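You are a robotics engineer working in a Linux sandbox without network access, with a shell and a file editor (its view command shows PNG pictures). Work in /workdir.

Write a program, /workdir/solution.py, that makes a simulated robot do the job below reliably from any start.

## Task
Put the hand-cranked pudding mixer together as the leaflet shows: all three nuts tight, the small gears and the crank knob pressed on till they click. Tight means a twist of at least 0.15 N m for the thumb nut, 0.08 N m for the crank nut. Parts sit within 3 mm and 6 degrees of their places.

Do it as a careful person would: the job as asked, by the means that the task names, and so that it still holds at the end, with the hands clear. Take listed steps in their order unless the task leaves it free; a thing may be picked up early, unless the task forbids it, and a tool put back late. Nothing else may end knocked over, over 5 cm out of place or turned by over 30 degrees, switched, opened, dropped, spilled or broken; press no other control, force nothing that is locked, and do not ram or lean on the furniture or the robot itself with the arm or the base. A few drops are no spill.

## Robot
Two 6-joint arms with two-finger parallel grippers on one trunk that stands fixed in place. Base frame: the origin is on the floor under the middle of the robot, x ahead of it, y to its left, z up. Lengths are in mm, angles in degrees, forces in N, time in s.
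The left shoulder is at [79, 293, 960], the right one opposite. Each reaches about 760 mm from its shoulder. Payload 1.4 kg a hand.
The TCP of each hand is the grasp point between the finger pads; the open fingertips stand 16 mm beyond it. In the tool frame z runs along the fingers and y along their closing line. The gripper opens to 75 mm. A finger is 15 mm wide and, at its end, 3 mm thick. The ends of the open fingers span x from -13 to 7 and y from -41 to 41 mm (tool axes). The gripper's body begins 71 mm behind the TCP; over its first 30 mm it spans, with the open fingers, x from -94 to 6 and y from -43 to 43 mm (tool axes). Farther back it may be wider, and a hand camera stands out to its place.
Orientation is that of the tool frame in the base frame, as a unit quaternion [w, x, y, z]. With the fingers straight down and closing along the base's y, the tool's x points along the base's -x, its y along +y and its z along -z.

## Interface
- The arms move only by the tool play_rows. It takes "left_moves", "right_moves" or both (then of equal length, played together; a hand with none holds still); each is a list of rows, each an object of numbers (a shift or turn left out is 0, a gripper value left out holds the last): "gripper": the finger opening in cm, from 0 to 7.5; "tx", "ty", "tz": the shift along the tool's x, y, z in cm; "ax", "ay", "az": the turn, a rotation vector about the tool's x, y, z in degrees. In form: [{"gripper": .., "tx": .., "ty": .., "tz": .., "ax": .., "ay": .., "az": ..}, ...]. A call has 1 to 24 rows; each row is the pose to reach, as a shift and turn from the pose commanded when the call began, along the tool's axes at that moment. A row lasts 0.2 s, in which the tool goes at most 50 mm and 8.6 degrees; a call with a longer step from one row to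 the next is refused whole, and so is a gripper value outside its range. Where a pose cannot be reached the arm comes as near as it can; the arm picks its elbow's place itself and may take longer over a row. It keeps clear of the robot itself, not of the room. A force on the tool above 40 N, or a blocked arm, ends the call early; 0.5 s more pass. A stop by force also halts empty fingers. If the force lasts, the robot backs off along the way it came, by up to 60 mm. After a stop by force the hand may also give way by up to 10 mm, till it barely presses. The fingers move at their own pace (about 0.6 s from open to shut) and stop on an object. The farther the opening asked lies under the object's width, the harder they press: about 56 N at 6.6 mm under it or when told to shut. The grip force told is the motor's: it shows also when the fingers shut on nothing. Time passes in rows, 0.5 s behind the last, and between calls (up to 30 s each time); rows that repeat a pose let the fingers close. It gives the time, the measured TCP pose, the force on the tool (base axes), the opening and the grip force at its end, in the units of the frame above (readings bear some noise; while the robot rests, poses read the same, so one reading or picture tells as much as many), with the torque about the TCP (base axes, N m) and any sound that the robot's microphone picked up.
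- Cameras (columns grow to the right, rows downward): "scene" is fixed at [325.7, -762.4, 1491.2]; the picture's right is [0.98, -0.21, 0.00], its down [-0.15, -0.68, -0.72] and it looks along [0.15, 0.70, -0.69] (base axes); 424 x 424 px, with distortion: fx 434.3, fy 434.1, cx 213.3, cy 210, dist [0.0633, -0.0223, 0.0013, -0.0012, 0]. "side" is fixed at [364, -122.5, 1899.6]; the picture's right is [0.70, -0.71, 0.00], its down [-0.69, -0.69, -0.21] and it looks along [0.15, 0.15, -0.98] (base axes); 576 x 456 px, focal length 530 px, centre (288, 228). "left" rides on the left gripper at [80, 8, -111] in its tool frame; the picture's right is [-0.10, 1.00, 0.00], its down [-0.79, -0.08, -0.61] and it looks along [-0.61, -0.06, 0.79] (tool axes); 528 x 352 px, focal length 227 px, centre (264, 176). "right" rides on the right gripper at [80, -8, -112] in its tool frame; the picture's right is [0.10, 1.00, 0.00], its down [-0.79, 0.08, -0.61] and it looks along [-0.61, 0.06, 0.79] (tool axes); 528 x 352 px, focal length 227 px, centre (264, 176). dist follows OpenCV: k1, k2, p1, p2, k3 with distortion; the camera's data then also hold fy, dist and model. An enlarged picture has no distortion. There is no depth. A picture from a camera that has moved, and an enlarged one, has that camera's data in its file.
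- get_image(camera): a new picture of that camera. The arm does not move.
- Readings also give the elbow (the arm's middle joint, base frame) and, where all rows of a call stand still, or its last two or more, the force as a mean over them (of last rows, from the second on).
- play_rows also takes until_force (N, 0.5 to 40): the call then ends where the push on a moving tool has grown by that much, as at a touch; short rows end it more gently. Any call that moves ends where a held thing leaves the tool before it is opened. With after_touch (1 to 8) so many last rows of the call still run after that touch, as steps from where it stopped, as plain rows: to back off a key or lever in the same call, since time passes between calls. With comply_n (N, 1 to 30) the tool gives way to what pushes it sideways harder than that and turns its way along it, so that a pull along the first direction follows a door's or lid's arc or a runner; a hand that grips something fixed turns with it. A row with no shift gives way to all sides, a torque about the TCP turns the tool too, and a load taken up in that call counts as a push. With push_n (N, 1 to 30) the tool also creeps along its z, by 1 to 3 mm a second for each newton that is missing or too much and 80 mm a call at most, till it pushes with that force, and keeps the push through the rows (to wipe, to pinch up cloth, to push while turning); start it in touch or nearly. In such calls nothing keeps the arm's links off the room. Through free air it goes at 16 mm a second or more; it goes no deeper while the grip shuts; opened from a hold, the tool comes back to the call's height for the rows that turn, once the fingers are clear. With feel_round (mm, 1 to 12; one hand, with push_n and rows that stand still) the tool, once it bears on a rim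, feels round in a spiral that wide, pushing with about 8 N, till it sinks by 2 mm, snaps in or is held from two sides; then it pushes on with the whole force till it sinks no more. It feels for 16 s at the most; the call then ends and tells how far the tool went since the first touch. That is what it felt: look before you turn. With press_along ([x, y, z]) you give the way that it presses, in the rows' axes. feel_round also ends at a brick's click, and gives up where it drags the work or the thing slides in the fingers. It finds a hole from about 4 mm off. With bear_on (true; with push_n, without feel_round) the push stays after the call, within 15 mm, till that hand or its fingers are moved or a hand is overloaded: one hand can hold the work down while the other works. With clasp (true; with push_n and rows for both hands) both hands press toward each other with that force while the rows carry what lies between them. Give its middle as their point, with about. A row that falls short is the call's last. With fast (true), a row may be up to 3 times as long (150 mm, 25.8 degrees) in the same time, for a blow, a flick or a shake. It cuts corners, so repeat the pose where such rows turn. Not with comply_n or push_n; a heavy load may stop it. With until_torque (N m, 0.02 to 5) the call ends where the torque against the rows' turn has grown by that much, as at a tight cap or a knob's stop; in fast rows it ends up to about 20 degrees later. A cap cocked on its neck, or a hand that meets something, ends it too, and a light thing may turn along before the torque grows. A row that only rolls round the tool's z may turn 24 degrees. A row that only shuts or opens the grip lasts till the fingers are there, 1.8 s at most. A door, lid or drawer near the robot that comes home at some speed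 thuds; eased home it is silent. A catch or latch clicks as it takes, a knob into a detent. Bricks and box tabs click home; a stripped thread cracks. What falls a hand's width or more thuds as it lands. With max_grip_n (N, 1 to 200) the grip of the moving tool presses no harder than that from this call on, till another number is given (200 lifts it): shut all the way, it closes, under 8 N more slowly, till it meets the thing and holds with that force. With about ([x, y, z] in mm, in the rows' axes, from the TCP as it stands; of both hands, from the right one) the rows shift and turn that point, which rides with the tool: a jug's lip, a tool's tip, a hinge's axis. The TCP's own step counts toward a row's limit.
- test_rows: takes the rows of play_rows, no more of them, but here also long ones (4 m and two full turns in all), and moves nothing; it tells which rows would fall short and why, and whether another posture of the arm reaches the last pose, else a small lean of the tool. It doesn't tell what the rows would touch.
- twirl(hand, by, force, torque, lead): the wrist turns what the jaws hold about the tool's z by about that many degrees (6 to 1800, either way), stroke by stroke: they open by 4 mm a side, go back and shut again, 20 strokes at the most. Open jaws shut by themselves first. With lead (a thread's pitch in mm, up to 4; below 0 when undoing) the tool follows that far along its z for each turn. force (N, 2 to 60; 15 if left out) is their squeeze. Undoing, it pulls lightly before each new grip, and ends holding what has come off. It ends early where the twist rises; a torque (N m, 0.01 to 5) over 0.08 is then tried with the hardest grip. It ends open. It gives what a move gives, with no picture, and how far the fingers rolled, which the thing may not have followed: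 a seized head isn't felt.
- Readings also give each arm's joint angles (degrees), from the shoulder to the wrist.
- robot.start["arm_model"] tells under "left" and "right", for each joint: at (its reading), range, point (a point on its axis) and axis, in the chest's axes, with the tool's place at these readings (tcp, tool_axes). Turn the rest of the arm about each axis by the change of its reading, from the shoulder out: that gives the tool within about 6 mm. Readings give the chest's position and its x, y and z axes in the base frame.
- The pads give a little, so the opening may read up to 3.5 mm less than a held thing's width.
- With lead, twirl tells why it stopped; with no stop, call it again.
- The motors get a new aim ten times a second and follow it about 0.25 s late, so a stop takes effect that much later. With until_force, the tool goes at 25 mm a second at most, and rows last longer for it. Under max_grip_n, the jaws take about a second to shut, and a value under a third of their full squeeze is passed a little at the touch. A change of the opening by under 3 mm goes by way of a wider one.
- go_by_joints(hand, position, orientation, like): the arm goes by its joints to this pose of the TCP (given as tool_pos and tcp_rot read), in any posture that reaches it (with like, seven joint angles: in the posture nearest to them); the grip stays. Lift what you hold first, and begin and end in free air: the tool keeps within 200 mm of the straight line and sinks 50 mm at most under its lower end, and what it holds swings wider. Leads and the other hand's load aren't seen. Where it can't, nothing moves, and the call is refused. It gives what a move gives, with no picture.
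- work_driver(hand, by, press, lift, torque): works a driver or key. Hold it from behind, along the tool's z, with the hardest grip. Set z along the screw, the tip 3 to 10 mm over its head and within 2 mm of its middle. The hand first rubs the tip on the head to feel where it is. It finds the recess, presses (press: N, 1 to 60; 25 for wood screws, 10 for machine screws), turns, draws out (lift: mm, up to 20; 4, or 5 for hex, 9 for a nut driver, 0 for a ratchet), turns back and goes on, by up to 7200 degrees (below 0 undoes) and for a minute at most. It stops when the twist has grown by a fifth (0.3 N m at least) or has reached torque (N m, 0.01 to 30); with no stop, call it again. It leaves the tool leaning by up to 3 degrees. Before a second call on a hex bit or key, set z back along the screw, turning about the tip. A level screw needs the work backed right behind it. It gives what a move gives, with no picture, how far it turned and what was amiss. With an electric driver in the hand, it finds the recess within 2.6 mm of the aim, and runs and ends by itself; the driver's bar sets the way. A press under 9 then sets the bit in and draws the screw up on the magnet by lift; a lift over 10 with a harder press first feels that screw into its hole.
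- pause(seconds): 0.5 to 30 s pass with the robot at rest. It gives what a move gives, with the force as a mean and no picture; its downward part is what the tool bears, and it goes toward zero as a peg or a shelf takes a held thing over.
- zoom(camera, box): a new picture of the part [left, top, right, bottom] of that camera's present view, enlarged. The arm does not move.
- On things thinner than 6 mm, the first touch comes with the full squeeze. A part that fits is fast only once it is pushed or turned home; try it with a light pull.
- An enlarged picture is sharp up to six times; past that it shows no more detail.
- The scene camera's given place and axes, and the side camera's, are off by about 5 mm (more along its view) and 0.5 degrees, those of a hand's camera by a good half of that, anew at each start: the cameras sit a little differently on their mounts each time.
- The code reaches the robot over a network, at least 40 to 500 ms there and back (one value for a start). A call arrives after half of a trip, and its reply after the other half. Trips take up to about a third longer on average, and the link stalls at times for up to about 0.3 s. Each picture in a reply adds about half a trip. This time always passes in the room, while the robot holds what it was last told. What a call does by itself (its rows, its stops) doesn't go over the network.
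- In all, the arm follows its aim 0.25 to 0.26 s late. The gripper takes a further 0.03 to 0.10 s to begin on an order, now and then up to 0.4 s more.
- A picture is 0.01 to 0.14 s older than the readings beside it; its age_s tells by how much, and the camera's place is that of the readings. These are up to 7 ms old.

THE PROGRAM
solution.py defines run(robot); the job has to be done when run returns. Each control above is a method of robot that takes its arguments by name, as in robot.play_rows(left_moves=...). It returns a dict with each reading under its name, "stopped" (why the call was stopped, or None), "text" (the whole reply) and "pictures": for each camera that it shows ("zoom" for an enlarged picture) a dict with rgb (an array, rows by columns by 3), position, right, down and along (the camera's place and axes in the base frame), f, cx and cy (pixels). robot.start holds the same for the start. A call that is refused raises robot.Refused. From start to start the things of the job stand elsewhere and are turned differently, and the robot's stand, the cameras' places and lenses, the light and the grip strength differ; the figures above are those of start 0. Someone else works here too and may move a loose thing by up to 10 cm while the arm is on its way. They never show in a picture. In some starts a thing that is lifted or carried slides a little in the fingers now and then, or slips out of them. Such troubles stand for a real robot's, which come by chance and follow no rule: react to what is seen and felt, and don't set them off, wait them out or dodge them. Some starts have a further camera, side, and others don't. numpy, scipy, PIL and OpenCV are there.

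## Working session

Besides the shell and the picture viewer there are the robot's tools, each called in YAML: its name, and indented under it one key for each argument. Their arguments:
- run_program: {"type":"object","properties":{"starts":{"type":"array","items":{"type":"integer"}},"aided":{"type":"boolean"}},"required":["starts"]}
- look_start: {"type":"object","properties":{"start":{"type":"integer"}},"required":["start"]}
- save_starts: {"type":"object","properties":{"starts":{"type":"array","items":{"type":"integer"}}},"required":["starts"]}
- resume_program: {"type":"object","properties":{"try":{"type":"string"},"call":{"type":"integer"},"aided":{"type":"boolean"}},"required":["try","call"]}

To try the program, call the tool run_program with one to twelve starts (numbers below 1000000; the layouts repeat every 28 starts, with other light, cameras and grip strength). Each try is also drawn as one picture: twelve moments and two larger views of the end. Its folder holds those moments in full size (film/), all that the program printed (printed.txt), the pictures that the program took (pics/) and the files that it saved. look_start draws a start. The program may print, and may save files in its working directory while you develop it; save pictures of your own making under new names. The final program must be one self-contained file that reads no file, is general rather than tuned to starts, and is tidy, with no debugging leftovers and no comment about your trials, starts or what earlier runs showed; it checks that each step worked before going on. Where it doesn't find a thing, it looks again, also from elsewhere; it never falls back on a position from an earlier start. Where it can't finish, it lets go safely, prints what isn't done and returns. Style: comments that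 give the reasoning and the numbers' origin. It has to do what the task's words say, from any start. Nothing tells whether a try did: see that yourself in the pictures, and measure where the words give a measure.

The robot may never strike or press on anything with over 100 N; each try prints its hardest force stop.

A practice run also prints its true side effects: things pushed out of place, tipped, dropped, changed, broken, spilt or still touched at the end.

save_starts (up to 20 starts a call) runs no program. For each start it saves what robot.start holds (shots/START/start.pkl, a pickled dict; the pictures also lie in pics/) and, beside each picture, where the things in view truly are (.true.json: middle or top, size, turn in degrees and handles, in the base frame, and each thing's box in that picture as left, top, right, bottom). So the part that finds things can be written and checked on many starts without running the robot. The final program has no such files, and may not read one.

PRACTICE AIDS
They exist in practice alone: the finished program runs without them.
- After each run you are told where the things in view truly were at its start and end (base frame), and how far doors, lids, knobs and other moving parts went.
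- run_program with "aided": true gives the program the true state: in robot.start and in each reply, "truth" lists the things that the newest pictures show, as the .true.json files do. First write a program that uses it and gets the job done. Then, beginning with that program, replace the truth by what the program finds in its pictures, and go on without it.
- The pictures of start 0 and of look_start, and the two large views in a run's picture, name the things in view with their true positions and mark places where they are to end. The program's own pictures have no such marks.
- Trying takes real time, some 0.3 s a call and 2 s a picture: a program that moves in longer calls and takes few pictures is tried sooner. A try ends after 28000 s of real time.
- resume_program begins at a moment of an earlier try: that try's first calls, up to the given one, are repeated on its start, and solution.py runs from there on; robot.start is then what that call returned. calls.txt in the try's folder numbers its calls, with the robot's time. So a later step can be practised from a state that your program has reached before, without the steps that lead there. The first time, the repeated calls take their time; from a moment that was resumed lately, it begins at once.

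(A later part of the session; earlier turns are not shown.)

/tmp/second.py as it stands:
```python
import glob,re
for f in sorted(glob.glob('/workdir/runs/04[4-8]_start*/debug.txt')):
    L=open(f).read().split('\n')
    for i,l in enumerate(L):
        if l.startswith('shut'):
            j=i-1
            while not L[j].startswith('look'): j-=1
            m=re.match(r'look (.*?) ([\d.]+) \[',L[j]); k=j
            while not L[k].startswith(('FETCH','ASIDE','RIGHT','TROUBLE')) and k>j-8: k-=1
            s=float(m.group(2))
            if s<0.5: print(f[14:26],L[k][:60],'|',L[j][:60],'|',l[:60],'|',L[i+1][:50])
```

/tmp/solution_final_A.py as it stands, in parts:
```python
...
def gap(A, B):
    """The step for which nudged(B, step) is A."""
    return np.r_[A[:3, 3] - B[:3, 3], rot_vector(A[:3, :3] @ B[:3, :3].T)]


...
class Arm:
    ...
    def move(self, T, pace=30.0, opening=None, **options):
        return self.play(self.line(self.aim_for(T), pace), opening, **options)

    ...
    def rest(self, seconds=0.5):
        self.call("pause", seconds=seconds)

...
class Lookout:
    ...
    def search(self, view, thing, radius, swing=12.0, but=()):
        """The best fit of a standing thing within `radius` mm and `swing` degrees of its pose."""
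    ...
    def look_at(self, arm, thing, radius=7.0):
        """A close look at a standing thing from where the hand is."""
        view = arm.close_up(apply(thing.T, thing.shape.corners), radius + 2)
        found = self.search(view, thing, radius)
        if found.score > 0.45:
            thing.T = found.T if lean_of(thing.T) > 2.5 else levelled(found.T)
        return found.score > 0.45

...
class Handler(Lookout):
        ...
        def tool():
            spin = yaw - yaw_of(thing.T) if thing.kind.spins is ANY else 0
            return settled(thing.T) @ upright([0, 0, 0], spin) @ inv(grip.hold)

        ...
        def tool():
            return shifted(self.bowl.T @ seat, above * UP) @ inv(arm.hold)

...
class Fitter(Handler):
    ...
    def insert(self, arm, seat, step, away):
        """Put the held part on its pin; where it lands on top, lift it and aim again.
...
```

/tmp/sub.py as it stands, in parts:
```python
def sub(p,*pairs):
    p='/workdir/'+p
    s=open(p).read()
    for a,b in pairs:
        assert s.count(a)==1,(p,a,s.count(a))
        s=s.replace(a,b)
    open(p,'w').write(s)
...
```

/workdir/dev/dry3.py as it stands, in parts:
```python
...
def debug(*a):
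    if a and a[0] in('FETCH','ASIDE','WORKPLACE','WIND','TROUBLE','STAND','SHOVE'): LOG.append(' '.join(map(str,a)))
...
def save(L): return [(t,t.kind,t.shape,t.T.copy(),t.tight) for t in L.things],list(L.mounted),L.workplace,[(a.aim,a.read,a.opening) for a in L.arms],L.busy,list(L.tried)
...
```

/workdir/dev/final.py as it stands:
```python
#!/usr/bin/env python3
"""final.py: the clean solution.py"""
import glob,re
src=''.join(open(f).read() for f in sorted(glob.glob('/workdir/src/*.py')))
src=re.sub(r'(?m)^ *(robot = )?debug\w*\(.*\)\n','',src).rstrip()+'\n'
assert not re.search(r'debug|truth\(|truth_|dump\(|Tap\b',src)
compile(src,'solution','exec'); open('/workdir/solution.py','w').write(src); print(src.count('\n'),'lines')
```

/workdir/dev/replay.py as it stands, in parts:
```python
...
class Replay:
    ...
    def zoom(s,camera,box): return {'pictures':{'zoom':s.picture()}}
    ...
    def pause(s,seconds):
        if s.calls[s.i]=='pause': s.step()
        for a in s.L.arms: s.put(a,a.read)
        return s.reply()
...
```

View /tmp/v.png

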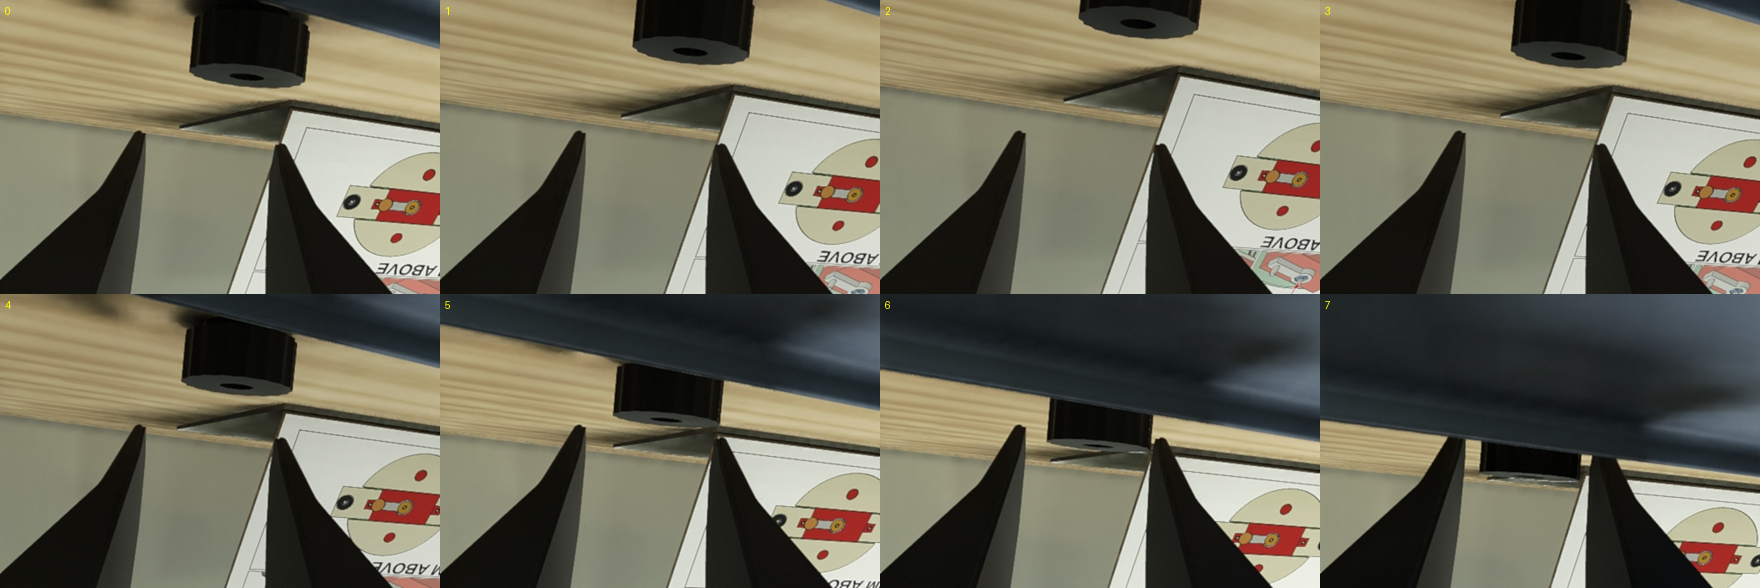

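```bash
cd /workdir && grep -A8 "FETCH thumb nut \[ *7\|ASIDE thumb nut \[ *7" runs/04[4-8]_start*/debug.txt | cut -c6-150 | head -70; cat runs/04[4-8]_start*/debug.txt | grep ^shut | sed 's/\[/ /; s/\]/ /' | awk '{print $4}' | sort -g | awk '{a[NR]=$1} END{print a[1],a[int(NR*.05)],a[int(NR*.5)],a[int(NR*.95)],a[NR-3],a[NR-2],a[NR-1],a[NR]}'; cat > solution.py <<'E'
def run(robot):
    for k in range(12):
        if k: robot.zoom(camera='right',box=[176,90,352,207]) if k%2==0 else None
        r=robot.zoom(camera='right',box=[176,90,352,207])
        p=r['pictures']['zoom']
        print(k,r.get('time'),p['position'],p['along'],p.get('age_s'))
        if k>5:
            r=robot.pause(seconds=0.5); print(r['time'],r['right_tool_pos'],r['right_contact_force'])
E
```

```text
047_start56/debug.txt:ASIDE thumb nut [ 744. -184.  720.] right 53 1 12.6 [380.   0. 720.] 13
047_start56/debug.txt-look thumb nut 0.83 [ 4.22 -2.22 -1.16 -0.17  0.18  1.39]
047_start56/debug.txt-down [-1.33  0.04 -1.61 -0.16  0.39 -0.01]
047_start56/debug.txt-look thumb nut 0.67 [ 0.63  0.63 -0.68 -0.02  0.03  1.88]
047_start56/debug.txt-shut [ 0.25 -0.72 -0.08 -0.2  -0.29  0.06] 26.7 56.0
047_start56/debug.txt-held 0.75 [-2.27  0.05  1.56  1.   -0.3   1.35] 26.7
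047_start56/debug.txt-put [ 0.21  0.18 -1.24  0.16 -0.1   0.11] [-0.9 -0.7  2.6]
047_start56/debug.txt-look thumb nut 0.79 [ 0.64 -0.27 -0.91 -0.14  0.1  -0.05]
047_start56/debug.txt-FETCH thumb nut [381.  -0. 719.] left 0 0.7 0.2
-2.9 -1.6 -0.41 0.86 1.49 1.51 1.55 1.66
```

resume_program:
  try: "050_start84"
  call: 445
  aided: true

```text
start 84: the program ran to its end; ended at 724 s after 23 calls; force stops 0; side effects: none; picture: runs/054_start84/film.png
truly, at the start (base frame, mm): mixer bowl middle [646.0, 94.0, 776.0], turned -92.0 degrees; wire beater middle [671.0, -197.0, 776.0], turned -117.0 degrees; wire beater middle [458.0, -96.0, 776.0], turned 52.0 degrees; gear bridge middle [445.0, 408.0, 751.0], turned -85.0 degrees; large gear middle [659.0, -105.0, 741.0], turned 22.0 degrees; gear cover middle [532.0, -217.0, 735.0], turned 47.0 degrees; crank arm middle [508.0, -391.0, 731.0], turned 119.0 degrees; splash lid middle [539.0, 448.0, 738.0], turned -85.0 degrees; splash lid middle [637.0, 457.0, 738.0], turned -85.0 degrees; small gear middle [419.0, 126.0, 728.0], turned 82.0 degrees; small gear middle [491.0, 91.0, 728.0], turned 157.0 degrees; thumb nut middle [404.0, -22.0, 727.0], turned 54.0 degrees; thumb nut middle [740.0, -190.0, 727.0], turned 170.0 degrees; crank nut middle [462.0, 227.0, 726.0], turned -29.0 degrees; crank knob middle [513.0, 164.0, 738.0], turned -24.0 degrees; grey lid tray middle [550.0, 417.0, 726.0], turned -85.0 degrees
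truly, at the end (base frame, mm): mixer bowl middle [474.0, 158.0, 776.0], turned -120.0 degrees; gear bridge middle [474.0, 158.0, 837.0], turned -120.0 degrees; large gear middle [659.0, -105.0, 741.0], turned 22.0 degrees; gear cover middle [532.0, -217.0, 735.0], turned 47.0 degrees; crank arm middle [508.0, -391.0, 731.0], turned 119.0 degrees; splash lid middle [539.0, 448.0, 738.0], turned -85.0 degrees; splash lid middle [637.0, 457.0, 738.0], turned -85.0 degrees; small gear middle [376.0, 277.0, 728.0], turned 96.0 degrees; small gear middle [376.0, 576.0, 728.0], turned -9.0 degrees; thumb nut middle [418.0, 62.0, 825.0], turned 59.0 degrees; thumb nut middle [740.0, -190.0, 727.0], turned 170.0 degrees; crank nut middle [377.0, 617.0, 726.0], turned 31.0 degrees; crank knob middle [556.0, 317.0, 742.0], turned 7.0 degrees; grey gear tray middle [548.0, -196.0, 732.0], turned -90.0 degrees; mixer leaflet middle [909.0, 105.0, 853.0], turned -84.0 degrees; grey lid tray middle [550.0, 417.0, 726.0], turned -85.0 degrees
0 None [ 609.2 -252.4  736.5] [ 0.8978  0.4347 -0.0695] 0.119
1 None [ 611.2 -252.   739.5] [ 0.8985  0.4346 -0.0612] 0.118
2 None [ 613.7 -252.   740.8] [ 0.8992  0.4347 -0.0481] 0.11
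3 None [ 613.8 -252.   740.9] [ 0.8993  0.4347 -0.0474] 0.12
4 None [ 613.8 -252.   740.8] [ 0.8992  0.4348 -0.0472] 0.108
5 None [ 612.9 -252.2  739.8] [ 0.8989  0.4351 -0.0512] 0.111
6 None [ 612.9 -252.2  739.8] [ 0.8989  0.4351 -0.0513] 0.11
717.0 [735.7, -192.8, 727.9] [4.2, 0.1, -1.8]
7 None [ 612.9 -252.2  739.8] [ 0.8989  0.4351 -0.0512] 0.119
718.4 [735.8, -192.8, 728.0] [4.8, 0.3, -2.5]
8 None [ 612.9 -252.2  739.9] [ 0.8989  0.4351 -0.0511] 0.135
719.9 [735.8, -192.7, 728.1] [4.3, 0.5, -1.9]
9 None [ 612.9 -252.2  740. ] [ 0.8989  0.4351 -0.051 ] 0.118
721.2 [735.8, -192.7, 728.2] [3.5, 0.0, -1.6]
10 None [ 613.  -252.2  740.1] [ 0.8989  0.4351 -0.0508] 0.113
722.7 [735.8, -192.7, 728.3] [3.5, 0.6, -1.5]
11 None [ 613.  -252.1  740.2] [ 0.8989  0.4352 -0.0507] 0.119
724.0 [735.9, -192.7, 728.4] [2.8, 0.2, -1.4]
```

```bash
cd /workdir && cp /tmp/solution_final_A.py solution.py; python3 - <<'E'
from PIL import Image,ImageDraw
import glob
fs=sorted(glob.glob('/workdir/runs/054_start84/pics/*_zoom.png'))
W=Image.new('RGB',(330*6,220*3))
for i,f in enumerate(fs):
    im=Image.open(f).convert('RGB').resize((330,220)); ImageDraw.Draw(im).text((5,5),str(i),fill='yellow'); W.paste(im,(i%6*330,i//6*220))
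W.save('/tmp/v.png')
E
```

```text
(no output)
```

View /tmp/v.png

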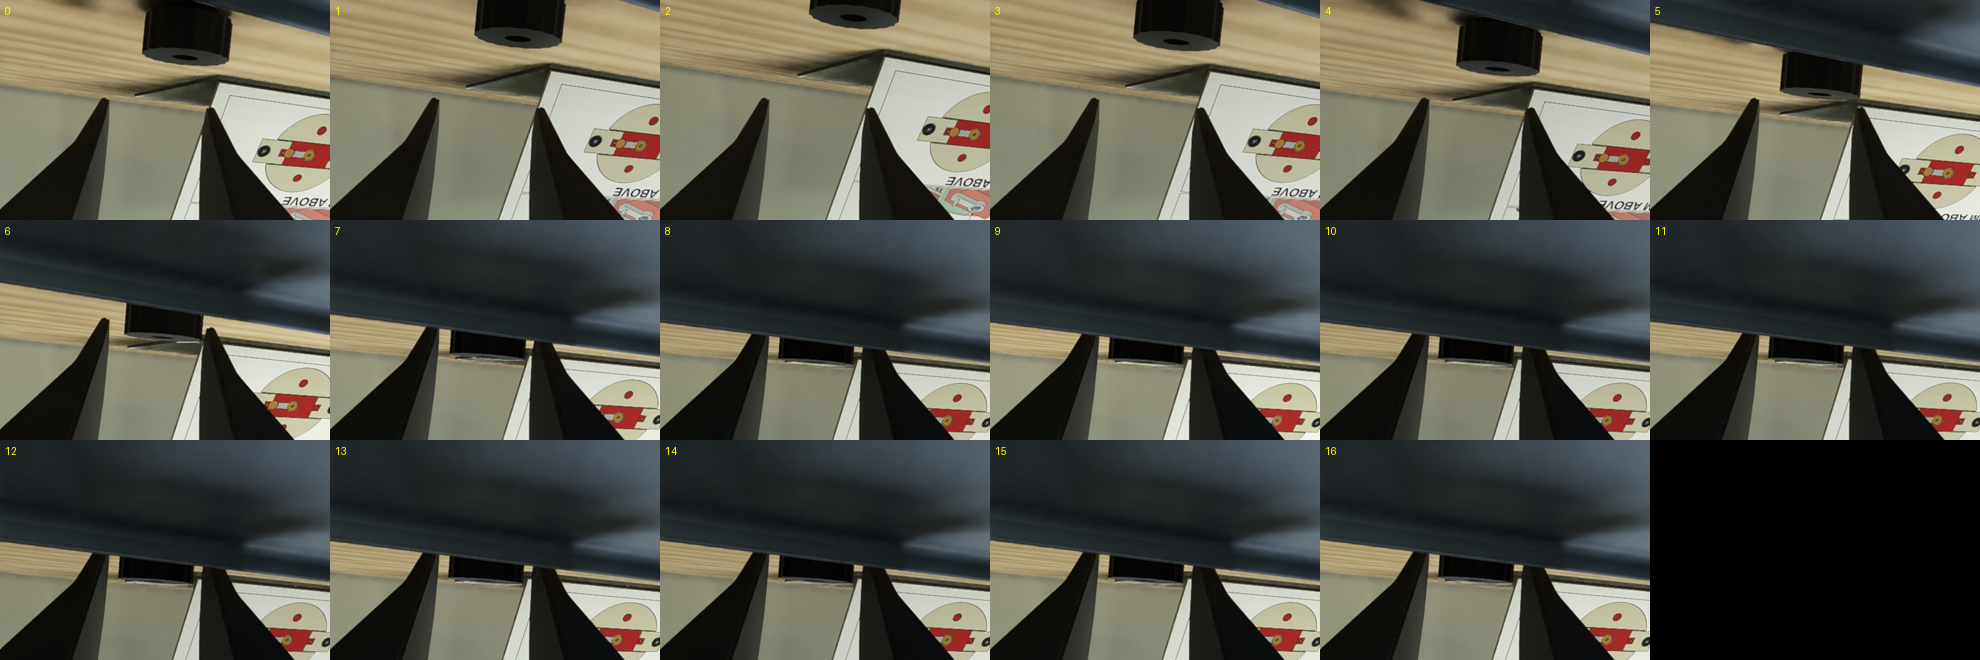

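```bash
cd /workdir && sed -i 's#runs/04\[4-8\]_start#runs/0[34]*_start#' /tmp/second.py && python3 /tmp/second.py | cut -c1-260; cat runs/0[34]*_start*/debug.txt | grep -c ^shut; cat runs/04[4-8]_start*/debug.txt | grep -c ^down;  cat runs/04[4-8]_start*/debug.txt | grep "^FETCH\|^ASIDE" | sed 's/.*\(left\|right\) //' | awk '{print $1}' | sort -n | uniq -c
```

```text
038_start42/ FETCH small gear [ 453. -361.  720.] right 38 3.5 0.3 | look small gear 0.44 [-0.34  1.37 -0.06 -0.96  0.62 -6.68] | shut [ 2.06 -0.53 -0.51 -0.13 -0.13 -0.19] 21.8 54.1 | held 0.61 [-0.56  0.06 -0.11 -0.3   0.03 -0.18] 21
038_start42/ FETCH crank knob [461.  43. 720.] right 56 4.8 0.0 | look crank knob 0.4 [-0.05  1.17 -0.41  0.1  -0.04  0.  ] | shut [ 0.69  0.1  -0.38  0.11  0.03  0.05] 22.1 53.9 | held 0.59 [ 0.14 -0.08 -1.08 -0.06 -0.36 -0.32] 22
041_start0/d   lying beater 108 0.48 [514. -54. 720.] 167 0 | look beater 0.46 [ 4.64  1.32 -2.29 -0.2  -0.04  0.03] | shut [ 1.05  0.56  0.39 -0.09 -0.35  0.08] 6.6 56.2 | held 0.66 [-0.41 -2.8   0.09  5.47  1.07 -4.02] 6.
042_start31/ mixer 12 0.55 [ 0.89  1.72 -0.35  0.11 -0.1   0.1 ] 721.1 Tr | look crank knob 0.48 [-0.53  0.61  0.17 -1.04  0.09  0.02] | shut [ 0.95 -0.42 -0.49 -0.29 -0.21  0.15] 22.1 54.1 | held 0.47 [ 0.56 -0.39  1.05  2.34  7.15  0.19] 22
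1039
448
      1 -30
      2 -12
    166 0
     22 10
     42 20
     34 30
     21 38
     17 45
      6 50
      2 53
      1 65
```

```bash
cd /workdir && grep -A1 ^shut runs/0[34]*_start*/debug.txt | grep -A1 ":shut" | python3 -c "
import sys,re
L=[l.rstrip() for l in sys.stdin if l.strip()!='--']
for i,l in enumerate(L):
    if ':shut' in l:
        v=[float(x) for x in re.search(r'\[(.*)\]',l).group(1).split()]
        if v[2]>2: print(l[5:100],'|',L[i+1].split('debug.txt')[1][:70] if i+1<len(L) else '')
"
```

```text
037_start2/debug.txt:shut [ 1.71  2.33  4.5   0.03 -0.84 -0.03] 18.7 57.4 | -held 0.62 [-0.63  0.18 -0.02 -0.53 -0.01 -0.09] 18.7
038_start28/debug.txt:shut [ 3.41  0.68  4.82  0.05 -1.26  0.17] 26.7 56.3 | -held 0.72 [-8.8  -0.1  -0.89 -0.93 -1.27 -0.58] 26.7
038_start32/debug.txt:shut [ 1.58  0.82  4.3   0.83 -0.61  0.1 ] 18.0 57.6 | -held 0.73 [-1.41 -0.03 -2.05  1.38 -0.27 -0.83] 18.0
038_start32/debug.txt:shut [ 0.82  0.68  2.27  0.16 -0.16 -0.11] 18.0 58.3 | -held 0.71 [-2.42  0.37 -1.18  0.15 -0.12  0.21] 18.0
038_start34/debug.txt:shut [ 2.04  0.11  3.24 -0.08 -0.24  0.18] 22.7 50.9 | -held 0.81 [-1.77  0.11  2.85 -0.27  0.45 -0.25] 22.7
038_start34/debug.txt:shut [ 3.55  0.76  2.19  0.01 -0.52  0.16] 22.2 51.2 | -held 0.79 [-2.12 -0.09  0.37 -0.23 -0.2  -0.36] 22.2
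038_start41/debug.txt:shut [11.26  2.48 15.51  1.01 -4.25 -0.22] 4.6 53.1 | -held 0.76 [ 1.76 -2.42 -1.6   1.06  4.46 -0.71] 4.6
```

```bash
cd /workdir && md5sum solution.py /tmp/solution_final_A.py && grep -n "def pick" -A 110 src/80_hands.py
```

```text
02eb43a1cc0a42b241d96c477b651f81  solution.py
02eb43a1cc0a42b241d96c477b651f81  /tmp/solution_final_A.py
18:    def pick(self, thing, arm, grip):
19-        """Take a standing part. The hand keeps its planned heading where the part is round."""
20-        yaw = yaw_of(thing.T)
21-
22-        def tool():
23-            spin = yaw - yaw_of(thing.T) if thing.kind.spins is ANY else 0
24-            return settled(thing.T) @ upright([0, 0, 0], spin) @ inv(grip.hold)
25-
26-        def hover():
27-            T = hover_over(arm, tool(), grip.rise)
28-            if T is None:
29-                raise Trouble(f"the {thing.kind.name} is just out of reach in this grip")
30-            return T
31-
32-        self.tried.append((thing.kind, tool()))
33-        self.go(arm, hover(), grip.gape)
34-        arm.approach(hover())
35-        if not self.look_at(arm, thing, 10):
36-            self.lose(thing)
37-            raise Trouble(f"the {thing.kind.name} is not where it was")
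38-        arm.approach(hover())
39-        arm.move(tool(), pace=8)
40-        debug("down", gap(arm.T, tool()))
41-        self.look_at(arm, thing, 3)
42-        for _ in range(2):
43-            miss = gap(arm.T, tool())
44-            if norm(miss[:2]) > 1.8 or abs(miss[2]) > 1.5:
45-                arm.play([nudged(arm.aim, -0.7 * miss)])
46-                debug("down", gap(arm.T, tool()))
47-        arm.play([arm.aim] * 2, 0)
48-        debug("shut", gap(arm.T, tool()), arm.opening, arm.reply[arm.name + "_grip_force"])
49-        if not grip.holds(arm.opening) or gap(arm.T, tool())[2] > 6:
50-            self.lose(thing)
51-            raise Trouble(f"the fingers did not get hold of the {thing.kind.name}")
52-        hold, handle = inv(arm.T) @ thing.T, thing.kind.handles[grip.handle][0]
53-        # The fingers have drawn the handle to the middle between them.
54-        arm.hold = shifted(hold, (apply(grip.hold, handle) - apply(hold, handle)) * [0, 1, 0])
55-        arm.held, arm.grip = thing, grip
56-        self.lift(arm)
57-        self.check_hold(arm)
58-        self.sight_held(arm, arm.close_up(apply(arm.T @ arm.hold, thing.shape.corners), 12))
59-
60-    def lift(self, arm):
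61-        """Draw the held part straight up, off the table or off the pin that it is on."""
62-        T = arm.T @ arm.hold
63-        points = apply(T, arm.held.kind.points)
64-        # On the bowl, a lid's edge may be under the cover, and would lift the whole mixer.
65-        aside = 3 * T[:3, 1] * (arm.held.kind is LID and T[2, 3] > TABLE + 70)
66-        if aside.any():
67-            arm.play([shifted(arm.aim, aside)] * 2)
68-        foot = points[points[:, 2] < points[:, 2].min() + 4]
69-        self.withdraw(arm, max(15, 6 - self.relief([arm.held]).room(foot, 0)), aside)
70-
71-    def check_hold(self, arm):
72-        if not arm.grip.holds(arm.opening):
73-            raise Trouble(f"the {arm.held.kind.name} has slipped in the fingers")
74-
75-    def let_go(self, arm):
76-        thing, grip = arm.held, arm.grip
77-        thing.T, arm.held = arm.T @ arm.hold, None
78-        arm.play([arm.aim] * 2, grip.gape)
79-        arm.settle()
80-        self.withdraw(arm, grip.rise)
81-
82-    def withdraw(self, arm, rise, aside=0.0):
83-        """Straight up, or as far as the arm's reach allows."""
84-        for height in np.arange(rise, 0, -4):
85-            hover = hover_over(arm, shifted(arm.T, aside), height)
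86-            if hover is not None:
87-                arm.move(hover, pace=8)
88-                return
89-
90-    def set_down(self, arm, T):
91-        tool = T @ inv(arm.hold)
92-        self.go(arm, shifted(tool, 12 * UP))
93-        arm.approach(shifted(tool, 8 * UP), 2)
94-        arm.move(shifted(tool, -2 * UP), pace=2.5)
95-        debug("put", gap(arm.T, tool), arm.force)
96-        self.let_go(arm)
97-
98-    def put_down(self, arm, T):
99-        thing = arm.held
100-        self.set_down(arm, T)
101-        floor = self.relief([thing]).under(apply(T, thing.kind.middle))
102-        thing.T = upright([*thing.T[:2, 3], floor], yaw_of(thing.T))
103-        if not self.look_at(arm, thing, 10):
104-            self.lose(thing)
105-            raise Trouble(f"the {thing.kind.name} did not stay where it was put down")
106-
107-    def put_away(self, arm):
108-        """Put the held part on a free spot that the hand reaches as it now holds it: flat or, if it has
109-        turned too far in the fingers for that, as it comes."""
110-        thing, relief = arm.held, self.relief([arm.held])
111-        grip = copy.copy(arm.grip)
112-        grip.hold = arm.hold
113-        hand = pose(R=facing(0, grip.tilt / 2))
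114-        lowest = apply(hand, body_of(arm, grip.gape))[:, 2].min() - 2
115-        askew = shifted(hand @ arm.hold, -apply(hand @ arm.hold, thing.kind.middle) * [1, 1, 0] - lowest * UP)
116-        for stance in (pose(-thing.kind.middle), askew):
117-            for rank, (_, spot) in enumerate(self.spots(thing, thing.T[:3, 3], relief)):
118-                move = bringing([Move(0, arm, grip)], self.free_poses(thing, spot, relief, stance), 25, relief)
119-                if move and move.cost < 4 + rank / 10:
120-                    return self.put_down(arm, move.goal)
121-        raise Trouble(f"there is no place to put the {thing.kind.name}")
122-
123-    def takes(self, thing, makeshift=False):
124-        """The ways to take a part, best first. A way that has been tried counts as worse."""
125-        takes = takings(self.arms, thing.kind, thing.T, self.relief([thing]), makeshift)
126-        for take in takes:
127-            take.cost += 1.5 * self.failed.count((take.arm, take.grip.tilt))
128-        for kind, tool in self.tried:
```

```bash
cd /workdir && cat /tmp/sub.py && ls src dev && grep -n "def look_at" -A 60 src/*.py | head -120
```

```text
def sub(p,*pairs):
    p='/workdir/'+p
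    s=open(p).read()
    for a,b in pairs:
        assert s.count(a)==1,(p,a,s.count(a))
        s=s.replace(a,b)
    open(p,'w').write(s)
def cut(p,a,b,new):
    p='/workdir/'+p
    s=open(p).read(); assert s.count(a)==1,(p,a,s.count(a)); i=s.index(a); j=s.index(b,i+1) if b else len(s)
    open(p,'w').write(s[:i]+new+s[j:])
dev:
armfit.py
ba.py
base0.py
build.py
collect.py
det.py
dry.py
dry2.sh
dry3.py
dryfall.py
e1.py
e2.py
e3.py
e4.py
e5.py
e6.py
e7.py
falls.py
final.py
finger0.py
fitpart.py
kin0.py
layouts.pkl
layouts.py
lib.py
lint.py
log.sh
mont.py
offline.py
orb.py
pics.py
probe1.py
replay.py
shapes0.py
shapes1.py
state.py
stats.py
sum3.sh
surv.py
tap.py
truth.py
x1.py
x2.py
x3.py
x4.py
x5.py
x6.py

src:
00_head.py
10_math.py
20_shape.py
25_hand.py
27_parts.py
30_view.py
40_kin.py
50_arm.py
60_room.py
65_plan.py
68_detect.py
70_sight.py
80_hands.py
85_mixer.py
90_run.py
src/70_sight.py:319:    def look_at(self, arm, thing, radius=7.0):
src/70_sight.py-320-        """A close look at a standing thing from where the hand is."""
src/70_sight.py-321-        view = arm.close_up(apply(thing.T, thing.shape.corners), radius + 2)
src/70_sight.py-322-        found = self.search(view, thing, radius)
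src/70_sight.py-323-        debug("look", thing.kind.name, round(found.score, 2), gap(found.T, thing.T))
src/70_sight.py-324-        if found.score > 0.45:
src/70_sight.py-325-            thing.T = found.T if lean_of(thing.T) > 2.5 else levelled(found.T)
src/70_sight.py-326-        return found.score > 0.45
src/70_sight.py-327-
src/70_sight.py-328-    def mixer(self):
src/70_sight.py-329-        """The bowl with what is firm on it, as one thing."""
src/70_sight.py-330-        mixer = Thing(BOWL, self.bowl.T)
src/70_sight.py-331-        mixer.shape = Group([(thing.shape, inv(self.bowl.T) @ thing.T) for thing in self.firm()])
src/70_sight.py-332-        return mixer
src/70_sight.py-333-
src/70_sight.py-334-    def firm(self):
src/70_sight.py-335-        """The beaters wobble, the small gears turn, and so does a nut until it is tight."""
src/70_sight.py-336-        return [self.bowl] + [thing for thing in self.mounted
src/70_sight.py-337-                              if thing.tight or thing.kind not in (BEATER, SMALL_GEAR, THUMB_NUT, CRANK_NUT)]
src/70_sight.py-338-
src/70_sight.py-339-    def shift_mixer(self, T):
src/70_sight.py-340-        for thing in self.mounted:
src/70_sight.py-341-            thing.T = T @ inv(self.bowl.T) @ thing.T
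src/70_sight.py-342-        self.bowl.T = T
src/70_sight.py-343-
src/70_sight.py-344-    def sight_mixer(self, views, searches=(0, 12)):
src/70_sight.py-345-        """Fit the mixer where it is thought to be (0) and, if that leaves a doubt, at its best place within
src/70_sight.py-346-        so many mm. Returns whether it was found."""
src/70_sight.py-347-        mixer, members, best = self.mixer(), self.firm(), None
src/70_sight.py-348-        blockers = self.blockers(views[0], mixer.T[:3, 3], members)
src/70_sight.py-349-        for radius in searches:
src/70_sight.py-350-            # Its foot grips the table alike all round, so it turns by about a degree for each mm that it slides.
src/70_sight.py-351-            T = self.search(views[0], mixer, radius, min(radius + 3, 90), members).T if radius else mixer.T
src/70_sight.py-352-            # The bare bowl shows its turn by the ears alone; while they are hidden, the last value stands.
src/70_sight.py-353-            ears = apply(T, [[x, y, 89] for x in (-124, 124) for y in (-17, 17)])
src/70_sight.py-354-            shows_turn = views[0].shows(ears, blockers).any() or any(thing.kind is BRIDGE for thing in members)
src/70_sight.py-355-            level = upright([*T[:2, 3], TABLE], yaw_of(T if shows_turn else mixer.T))
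src/70_sight.py-356-            # It stands level on the table, give or take the arm's own 2 mm and 0.6 degrees. Those are
src/70_sight.py-357-            # taken five times finer, since neighbouring edge samples err alike and so count too much.
src/70_sight.py-358-            found = fit(views, mixer.shape, T, [4, 4, 0.4, 0.12, 0.12, 2 if shows_turn else 0.01], blockers, 4, level)
src/70_sight.py-359-            debug("mixer", radius, round(found.score, 2), gap(found.T, self.bowl.T), found.T[2, 3].round(1), shows_turn)
src/70_sight.py-360-            if found.score > (best.score + 0.05 if best else 0.4) and abs(found.T[2, 3] - TABLE) < 8 \
src/70_sight.py-361-                    and lean_of(found.T) < 3:
src/70_sight.py-362-                best = found
src/70_sight.py-363-                if best.score > 0.55 and norm(gap(best.T, mixer.T)[:3]) < 2:
src/70_sight.py-364-                    break
src/70_sight.py-365-        if best:
src/70_sight.py-366-            self.shift_mixer(best.T)
src/70_sight.py-367-        return bool(best)
src/70_sight.py-368-
src/70_sight.py-369-    def find_mixer(self):
src/70_sight.py-370-        """Look at the mixer from above, and search for it if it has moved. Returns the arm that looks."""
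src/70_sight.py-371-        for turn, distance in ((0, 340), (50, 380), (-50, 380), (0, 260)):
src/70_sight.py-372-            arm = self.look_from_above(self.bowl.T[:3, 3] + 80 * UP, turn, (distance, distance - 50),
src/70_sight.py-373-                                       self.busy if self.busy.held else None)
src/70_sight.py-374-            if arm:
src/70_sight.py-375-                view = arm.close_up(apply(self.bowl.T, self.bowl.shape.corners), 15)
src/70_sight.py-376-                if self.sight_mixer([view], [12]) or self.sight_mixer([arm.picture()], [120]):
src/70_sight.py-377-                    return arm
src/70_sight.py-378-        raise Trouble("the bowl is not to be found")
src/70_sight.py-379-
```

```bash
cd /workdir && sed -n 1,18p src/80_hands.py && cat src/50_arm.py | sed -n 1,260p
```

```text
# ======================================================================================
# Taking, carrying and putting down
# ======================================================================================

class Handler(Lookout):

    def __init__(self, robot):
        super().__init__(robot)
        self.reserved = []      # outlines on the table within which nothing may be put down
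        self.workplace = None   # where the bowl is to stand
        self.hemmed_in = []     # parts that no hand can take until the bowl has made way
        self.staying = []       # parts for which there is no other place
        self.tried = []         # (kind, pose of the tool) of all takings so far
        self.failed = []        # (arm, tilt) of the grips in which the part that is due did not go on

    # ---- one part ----

    def pick(self, thing, arm, grip):
# ======================================================================================
# An arm: where it truly is by its readings, its moves and its camera
# ======================================================================================

class Trouble(Exception):
    """A step did not go as it should."""


# A picture that shows nothing of use may also leave a fit with no solution.
MISHAPS = (Trouble, ValueError, np.linalg.LinAlgError, cv2.error)


def between(A, B, pace):
    """Even steps from pose A to pose B, each of at most `pace` mm and 7.4 degrees: the 24 rows of
    a call then stay under half a turn."""
    step = gap(B, A)
    count = max(1, math.ceil(max(norm(step[:3]) / pace, norm(step[3:]) / 7.4)))
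    return [nudged(A, step * (k + 1) / count) for k in range(count)]


class Arm:
    """Poses are true ones in the table's frame, unless they are called `read` or `aim`."""

    # What the readings leave out: shift (mm) and tilt of the arm's base, the joints'
    # offsets, their sag per N m of gravity, a turn of the tool (degrees). The first row is the
    # usual value on this type of arm, the second how much it varies.
    USUAL = np.array([0, 0, 0, 0, -0.8, 0, 0, 0, 0, 0, 0, 0, 0, 0.03, 0.02, 0.3, 0.85, 0, 0, 0, 0.0])
    VARIES = np.array([12, 6, 5, 0.3, 0.35, 0.01, 0.7, 0.7, 1, 3, 2.5, 3.5, 0.01, 0.02, 0.08, 0.12, 0.3, 0.01,
                       0.15, 0.1, 0.01])
    PLAY = np.array([0.11, 0.05, 0.04, 0.04, 0.06, 0.06])       # slack in the joints, degrees

    def __init__(self, robot, name):
        self.robot, self.name = robot, name
        model, chest = robot.start["arm_model"][name], np.round(robot.start["chest position"])
        self.linkage = Linkage(chest + [*model["point"][0][:2], model["point"][1][2]])
        self.side = 1 if name == "left" else -1
        self.errors = self.USUAL.copy()
        self.take(robot.start)
        self.aim, self.lag, self.tries, self.adrift = self.read, np.zeros(6), 0, False
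        self.told_mounts = [inv(self.read) @ camera_pose(robot.start["pictures"][name])]
        self.mount = self.told_mount = self.told_mounts[0]      # the camera in the tool's frame
        self.camera = View(robot.start["pictures"][name])
        self.held = self.hold = self.grip = None        # the thing in the fingers, its pose there, the Grip
        self.clicked = False

    def take(self, reply):
        w, x, y, z = reply[self.name + "_tcp_rot"]
        self.read = pose(reply[self.name + "_tool_pos"], Rotation.from_quat([x, y, z, w]).as_matrix())
        self.opening = reply[self.name + "_grip_width"]

    def ask(self, control, **arguments):
        try:
            return getattr(self.robot, control)(**arguments)
        except self.robot.Refused as refusal:
            raise Trouble(f"the robot refused {control}: {refusal}") from None

    def call(self, control, **arguments):
        reply = self.ask(control, **arguments)
        self.take(reply)
        self.clicked |= bool(re.search(r"heard.*(snap|click)", reply["text"]))
        return reply

    # ---- from readings to poses and back ----

    def base_error(self):
        return nudged(pose(self.linkage.base), self.errors[:6]) @ pose(-self.linkage.base)

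    def model(self, q, point=None):
        """The true pose at the joint readings q. Given a point that rides with the tool, also
        how it shifts and turns with each of the errors."""
        weight = self.linkage.weight(q)
        T, points, axes = self.linkage.chain(q + self.errors[6:12] + self.errors[12:18] * weight)
        B = self.base_error()
        T = B @ T @ pose(R=rot(self.errors[18:]))
        if point is None:
            return T
        points = np.r_[[B[:3] @ [*self.linkage.base, 1]] * 3, apply(B, points), [T[:3, 3]] * 3]
        axes = np.r_[np.eye(3), axes @ B[:3, :3].T, T[:3, :3].T]
        turns = np.c_[np.radians(np.cross(axes, point - points)), axes].T
        return T, np.c_[np.eye(6)[:, :3], turns[:, :9], turns[:, 3:9] * weight, turns[:, 9:]]

    def truly(self, read):
        return self.model(self.linkage.joints(read, nearest=True))

    @property
    def T(self):
        return self.truly(self.read)

    def joints_for(self, T, spare=2.0):
        """The joint readings at which the tool is truly at T; None if it can't get there."""
        q = self.linkage.joints(inv(self.base_error()) @ T @ pose(R=rot(-self.errors[18:])), spare < 0)
        if q is None:
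            return None
        read = q - self.errors[6:12] - self.errors[12:18] * self.linkage.weight(q)
        return read if min(self.linkage.spare(q), self.linkage.spare(read)) > spare else None

    def reading_for(self, T):
        q = self.joints_for(T, spare=0.0)
        if q is None:
            raise Trouble(f"the {self.name} arm can't reach {T[:3, 3].round()}")
        return self.linkage.chain(q)[0]

    # ---- moves ----

    def play(self, aims, opening=None, after=0, **options):
        """Play poses (as read) as rows, with that opening `after` so many of them. Returns why the
        robot stopped early, if it did."""
        for first in range(0, len(aims), 24):
            rows = []
            for aim in aims[first:first + 24]:
                step = inv(self.aim) @ aim
                numbers = np.r_[step[:3, 3] / 10, rot_vector(step)].round(4).tolist()
                rows.append(dict(zip(("tx", "ty", "tz", "ax", "ay", "az"), numbers)))
                if opening is not None and first + len(rows) > after:
                    rows[-1]["gripper"] = float(opening) / 10
            reply = self.call("play_rows", **{self.name + "_moves": rows}, **options)
            stopped = reply["stopped"]
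            if "as far as the arm can" in reply["text"] or norm(gap(aim, self.read)[:3]) > 45:
                stopped = stopped or "a row fell short"
            # After a stop, or when the robot has steered by itself, only the reading tells the aim.
            self.aim = aim
            if stopped or "push_n" in options:
                self.aim, self.lag, self.tries, self.adrift = self.read, np.zeros(6), 0, True
            if stopped:
                return stopped
        return None

    def settle(self):
        """In free air the tool rests on its aim, which a load at the last stop may have hidden."""
        if self.adrift:
            self.aim, self.lag, self.tries, self.adrift = self.read, np.zeros(6), 0, False

    def line(self, aim, pace=30.0):
        """Rows from the present aim straight to another, `pace` mm or 7.4 degrees at a time."""
        return between(self.aim, aim, pace)

    def follow(self, legs, opening=None, paces=(25, 44, 25)):
        """Go along lists of joint readings, waiting a row after each so as not to cut the corner.
        The fingers move only once the first leg has taken them clear."""
        self.settle()
        aims, self.lag, self.tries, ends = [self.aim], np.zeros(6), 0, []
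        for leg, pace in zip(legs, paces):
            poses = [self.linkage.chain(q)[0] for q in leg]
            if len(between(poses[0], poses[-1], 1.0)) > 1 or leg is legs[-1]:
                for T, after in zip(poses, poses[1:] + [None]):
                    if after is None or len(between(aims[-1], after, pace)) > 1:
                        aims += between(aims[-1], T, pace)
                aims.append(aims[-1])
            ends.append(len(aims) - 1)
        stopped = self.play(aims[1:], opening, ends[0])
        if stopped:
            raise Trouble(f"the {self.name} arm was stopped on its way: {stopped}")

    def aim_for(self, T):
        return nudged(self.reading_for(T), -self.lag)

    def move(self, T, pace=30.0, opening=None, **options):
        return self.play(self.line(self.aim_for(T), pace), opening, **options)

    def approach(self, T, times=1, away=np.zeros(3)):
        """Come down on pose T from just above and aside.

        Friction and play leave the tool a few millimetres off its aim, but always by the same
        `lag`, give or take half a millimetre, when it comes the same way. So each try improves
        the mean of that lag, and the move may go on straight down without a swerve."""
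        self.settle()
        aside = unit(np.cross(UP, T[:3, 3] - self.linkage.base))
        aside = away + (aside if aside @ away >= 0 else -aside)
        for _ in range(times):
            aim = self.aim_for(T)
            via = shifted(aim, 5 * UP + 2.5 * aside)
            stopped = self.play(self.line(via, 12) + [via, shifted(aim, 2.5 * UP), aim])
            if stopped:
                raise Trouble(f"the {self.name} arm was stopped: {stopped}")
            self.tries += 1
            self.lag = self.lag + (gap(self.read, aim) - self.lag) / min(self.tries, 4)

    def rest(self, seconds=0.5):
        self.call("pause", seconds=seconds)

    # ---- the camera ----

    def cover(self):
        """What rides with the camera and hides its view."""
        back = inv(self.mount)
        hand = [(finger_shape(self.opening, edges=False), back)]
        return hand + ([(self.held.shape, back @ self.hold)] if self.held else [])

    def close_up(self, points, margin):
        """A view enlarged round the points, with `margin` mm to spare."""
        self.camera.T = self.T @ self.mount
        return self.picture(self.camera.frame(points, margin))

    def overview(self):
        """The upper half of the picture, which the fingers leave free, at twice the size."""
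        width, height = (self.camera.size // 2).tolist()
        view, beside = (self.picture([left, 0, left + width, height]) for left in (0, width))
        view.rgb, view.size = np.hstack([view.rgb, beside.rgb]), view.size * [2, 1]
        return view

    def picture(self, box=None):
        if box is None:
            picture = self.ask("get_image", camera=self.name)["pictures"][self.name]
        else:
            picture = self.ask("zoom", camera=self.name, box=box)["pictures"]["zoom"]
        # The arm creeps after a move, and the picture's own data tell where to.
        self.told_camera = camera_pose(picture)
        self.read = self.told_camera @ inv(self.told_mount)
        return View(picture, self.T @ self.mount, self.cover())

    def compare_mount(self):
        """Straight after a picture at rest: learn where the readings put the camera on the tool."""
        self.rest()
        self.told_mounts.append(inv(self.read) @ self.told_camera)
        steps = [gap(T, self.told_mounts[0]) for T in self.told_mounts]
        self.told_mount = nudged(self.told_mounts[0], np.median(steps, 0))

    def find_mount(self, views):
        """The camera sits some millimetres off its told place; the open fingers show by how much."""
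        views = [view.moved(self.told_mount) for view in views]
        fingers, spread = finger_shape(self.opening), [3, 3, 3.5, 0.25, 0.25, 0.25]
        fits = [fit(views, fingers, pose([x, y, 0]), spread, reach=3, anchor=np.eye(4))
                for x in (-4, 0, 4) for y in (-4, 0, 4)]
        self.mount = inv(max(fits, key=lambda found: found.score).T) @ self.told_mount


def calibrate(arms, sightings, T):
    """Fit the arms' errors, and the pose T of one upright thing, to sightings of that thing.

    A sighting is (arm, joint readings, the thing's pose in the camera's frame, its covariance
    there). Returns the thing's pose."""
    size = len(Arm.USUAL)
    weights = np.ones(len(sightings))
    for _ in range(6):
        H = np.diag(np.r_[np.tile(Arm.VARIES ** -2, len(arms)), 1e-4, 1e-4, 1e-4])
        b = H @ np.r_[np.concatenate([Arm.USUAL - arm.errors for arm in arms]), 0, 0, 0]
        misfits = []
        for (arm, q, seen, covariance), weight in zip(sightings, weights):
            tool, rates = arm.model(q, T[:3, 3])
            camera = tool @ arm.mount
            turn, slack = np.kron(np.eye(2), camera[:3, :3]), rates[:, 6:12] * Arm.PLAY
            info = np.linalg.inv(turn @ covariance @ turn.T + slack @ slack.T)
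            J = np.zeros((6, len(b)))
            J[:, arms.index(arm) * size:][:, :size] = rates
            J[:, -3:] = -np.eye(6)[:, [0, 1, 5]]
            miss = gap(T, camera @ seen)
            H += weight * J.T @ info @ J
            b += weight * J.T @ info @ miss
            misfits.append(math.sqrt(miss @ info @ miss / 6))
        step = np.linalg.solve(H, b)
        for k, arm in enumerate(arms):
            arm.errors = arm.errors + step[k * size:][:size]
        T = nudged(T, np.r_[step[-3:-1], 0, 0, 0, step[-1]])
        if norm(step) < 3:      # once it has closed in, let outliers count less
            weights = 1 / (1 + (np.array(misfits) / 2.5) ** 2)
    return T
```

```bash
cd /workdir && cat > /tmp/ed.py <<'EOF'
import sys; sys.path.insert(0,'/tmp')
from sub import sub
sub('src/80_hands.py',
("""        arm.move(tool(), pace=8)
        debug("down", gap(arm.T, tool()))
        self.look_at(arm, thing, 3)
""",
"""        # A hand that leans far brings its camera close to the table, so it must not overshoot.
        arm.move(tool(), pace=8 if grip.tilt < 45 else 4)
        debug("down", gap(arm.T, tool()))
        if not self.look_at(arm, thing, 3):
            arm.rest(2)     # a soft arm at full stretch may still be swinging, unknown to its motors
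            self.look_at(arm, thing, 3)
"""))
EOF
python3 /tmp/ed.py && python3 dev/final.py && python3 dev/lint.py; diff solution.py /tmp/solution_final_A.py; cp solution.py /tmp/solution_final_B.py; md5sum solution.py; grep -n "tilt" src/65_plan.py | head -30
```

```text
2978 lines
unused globals ['run']
unused attrs set()
unused total in add
2154,2158c2154,2155
<         # A hand that leans far brings its camera close to the table, so it must not overshoot.
<         arm.move(tool(), pace=8 if grip.tilt < 45 else 4)
<         if not self.look_at(arm, thing, 3):
<             arm.rest(2)     # a soft arm at full stretch may still be swinging, unknown to its motors
<             self.look_at(arm, thing, 3)
---
>         arm.move(tool(), pace=8)
>         self.look_at(arm, thing, 3)
5c0a64cb0345fe6e2d038f96fed8a71e  solution.py
10:    def __init__(self, kind, handle, turn, tilt, spare=14.0, bank=0):
12:        self.kind, self.handle, self.tilt, self.gape = kind, handle, tilt, min(self.width + spare, 75.0)
13:        self.cost = math.hypot(tilt, 1.5 * bank) / 12 + 2.5 * (handle > 0) + 2 * (spare < 14)
16:        R = facing(turn, tilt)
17:        tip = np.array([1 + 2.5 * math.sin(math.radians(tilt)), 0, 15])
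35:    tilted, the farther it reaches, and the lower its camera hangs."""
36:    tilts = (0, 10, 20, 30, 38, 45, 50, 53, 56, 60, 65, 70)
37:    tilts += (-10, -20, -30, -35, -40, -45) if kind.lean else (-12, -24) if makeshift else ()
39:        grips = [Grip(kind, handle, turn + more, tilt, 7.0) for handle, (_, _, turns) in enumerate(kind.handles)
40:                 for turn in turns for more in ((0, 7.5) if turns is ANY else (0,)) for tilt in tilts]
42:        grips += [Grip(kind, handle, turn, tilt, 14 + bank / 4, way * bank) for handle in range(len(kind.waists))
43:                  for turn in ALONG for tilt in tilts[::2] for bank in (12, 24, 36, 48) for way in (1, -1)]
45:        grips = [Grip(kind, 0, turn, tilt) for turn in kind.handles[0][2] for tilt in tilts]
129:            if (take.arm, take.grip.tilt) in tried:
131:            tried.add((take.arm, take.grip.tilt))
153:            T = pose(R=facing(0, grip.tilt + way * (kind.lean - lean))) @ grip.hold
181:    return [upright([0, 0, 0], round_by) @ wall @ pose(R=facing(flip, tilt)) @ pose([-1, 0, -15])
182:            for round_by in range(0, 360, 15) if 40 < round_by % 180 < 140 for flip in (90, -90) for tilt in (0, 15)]
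```

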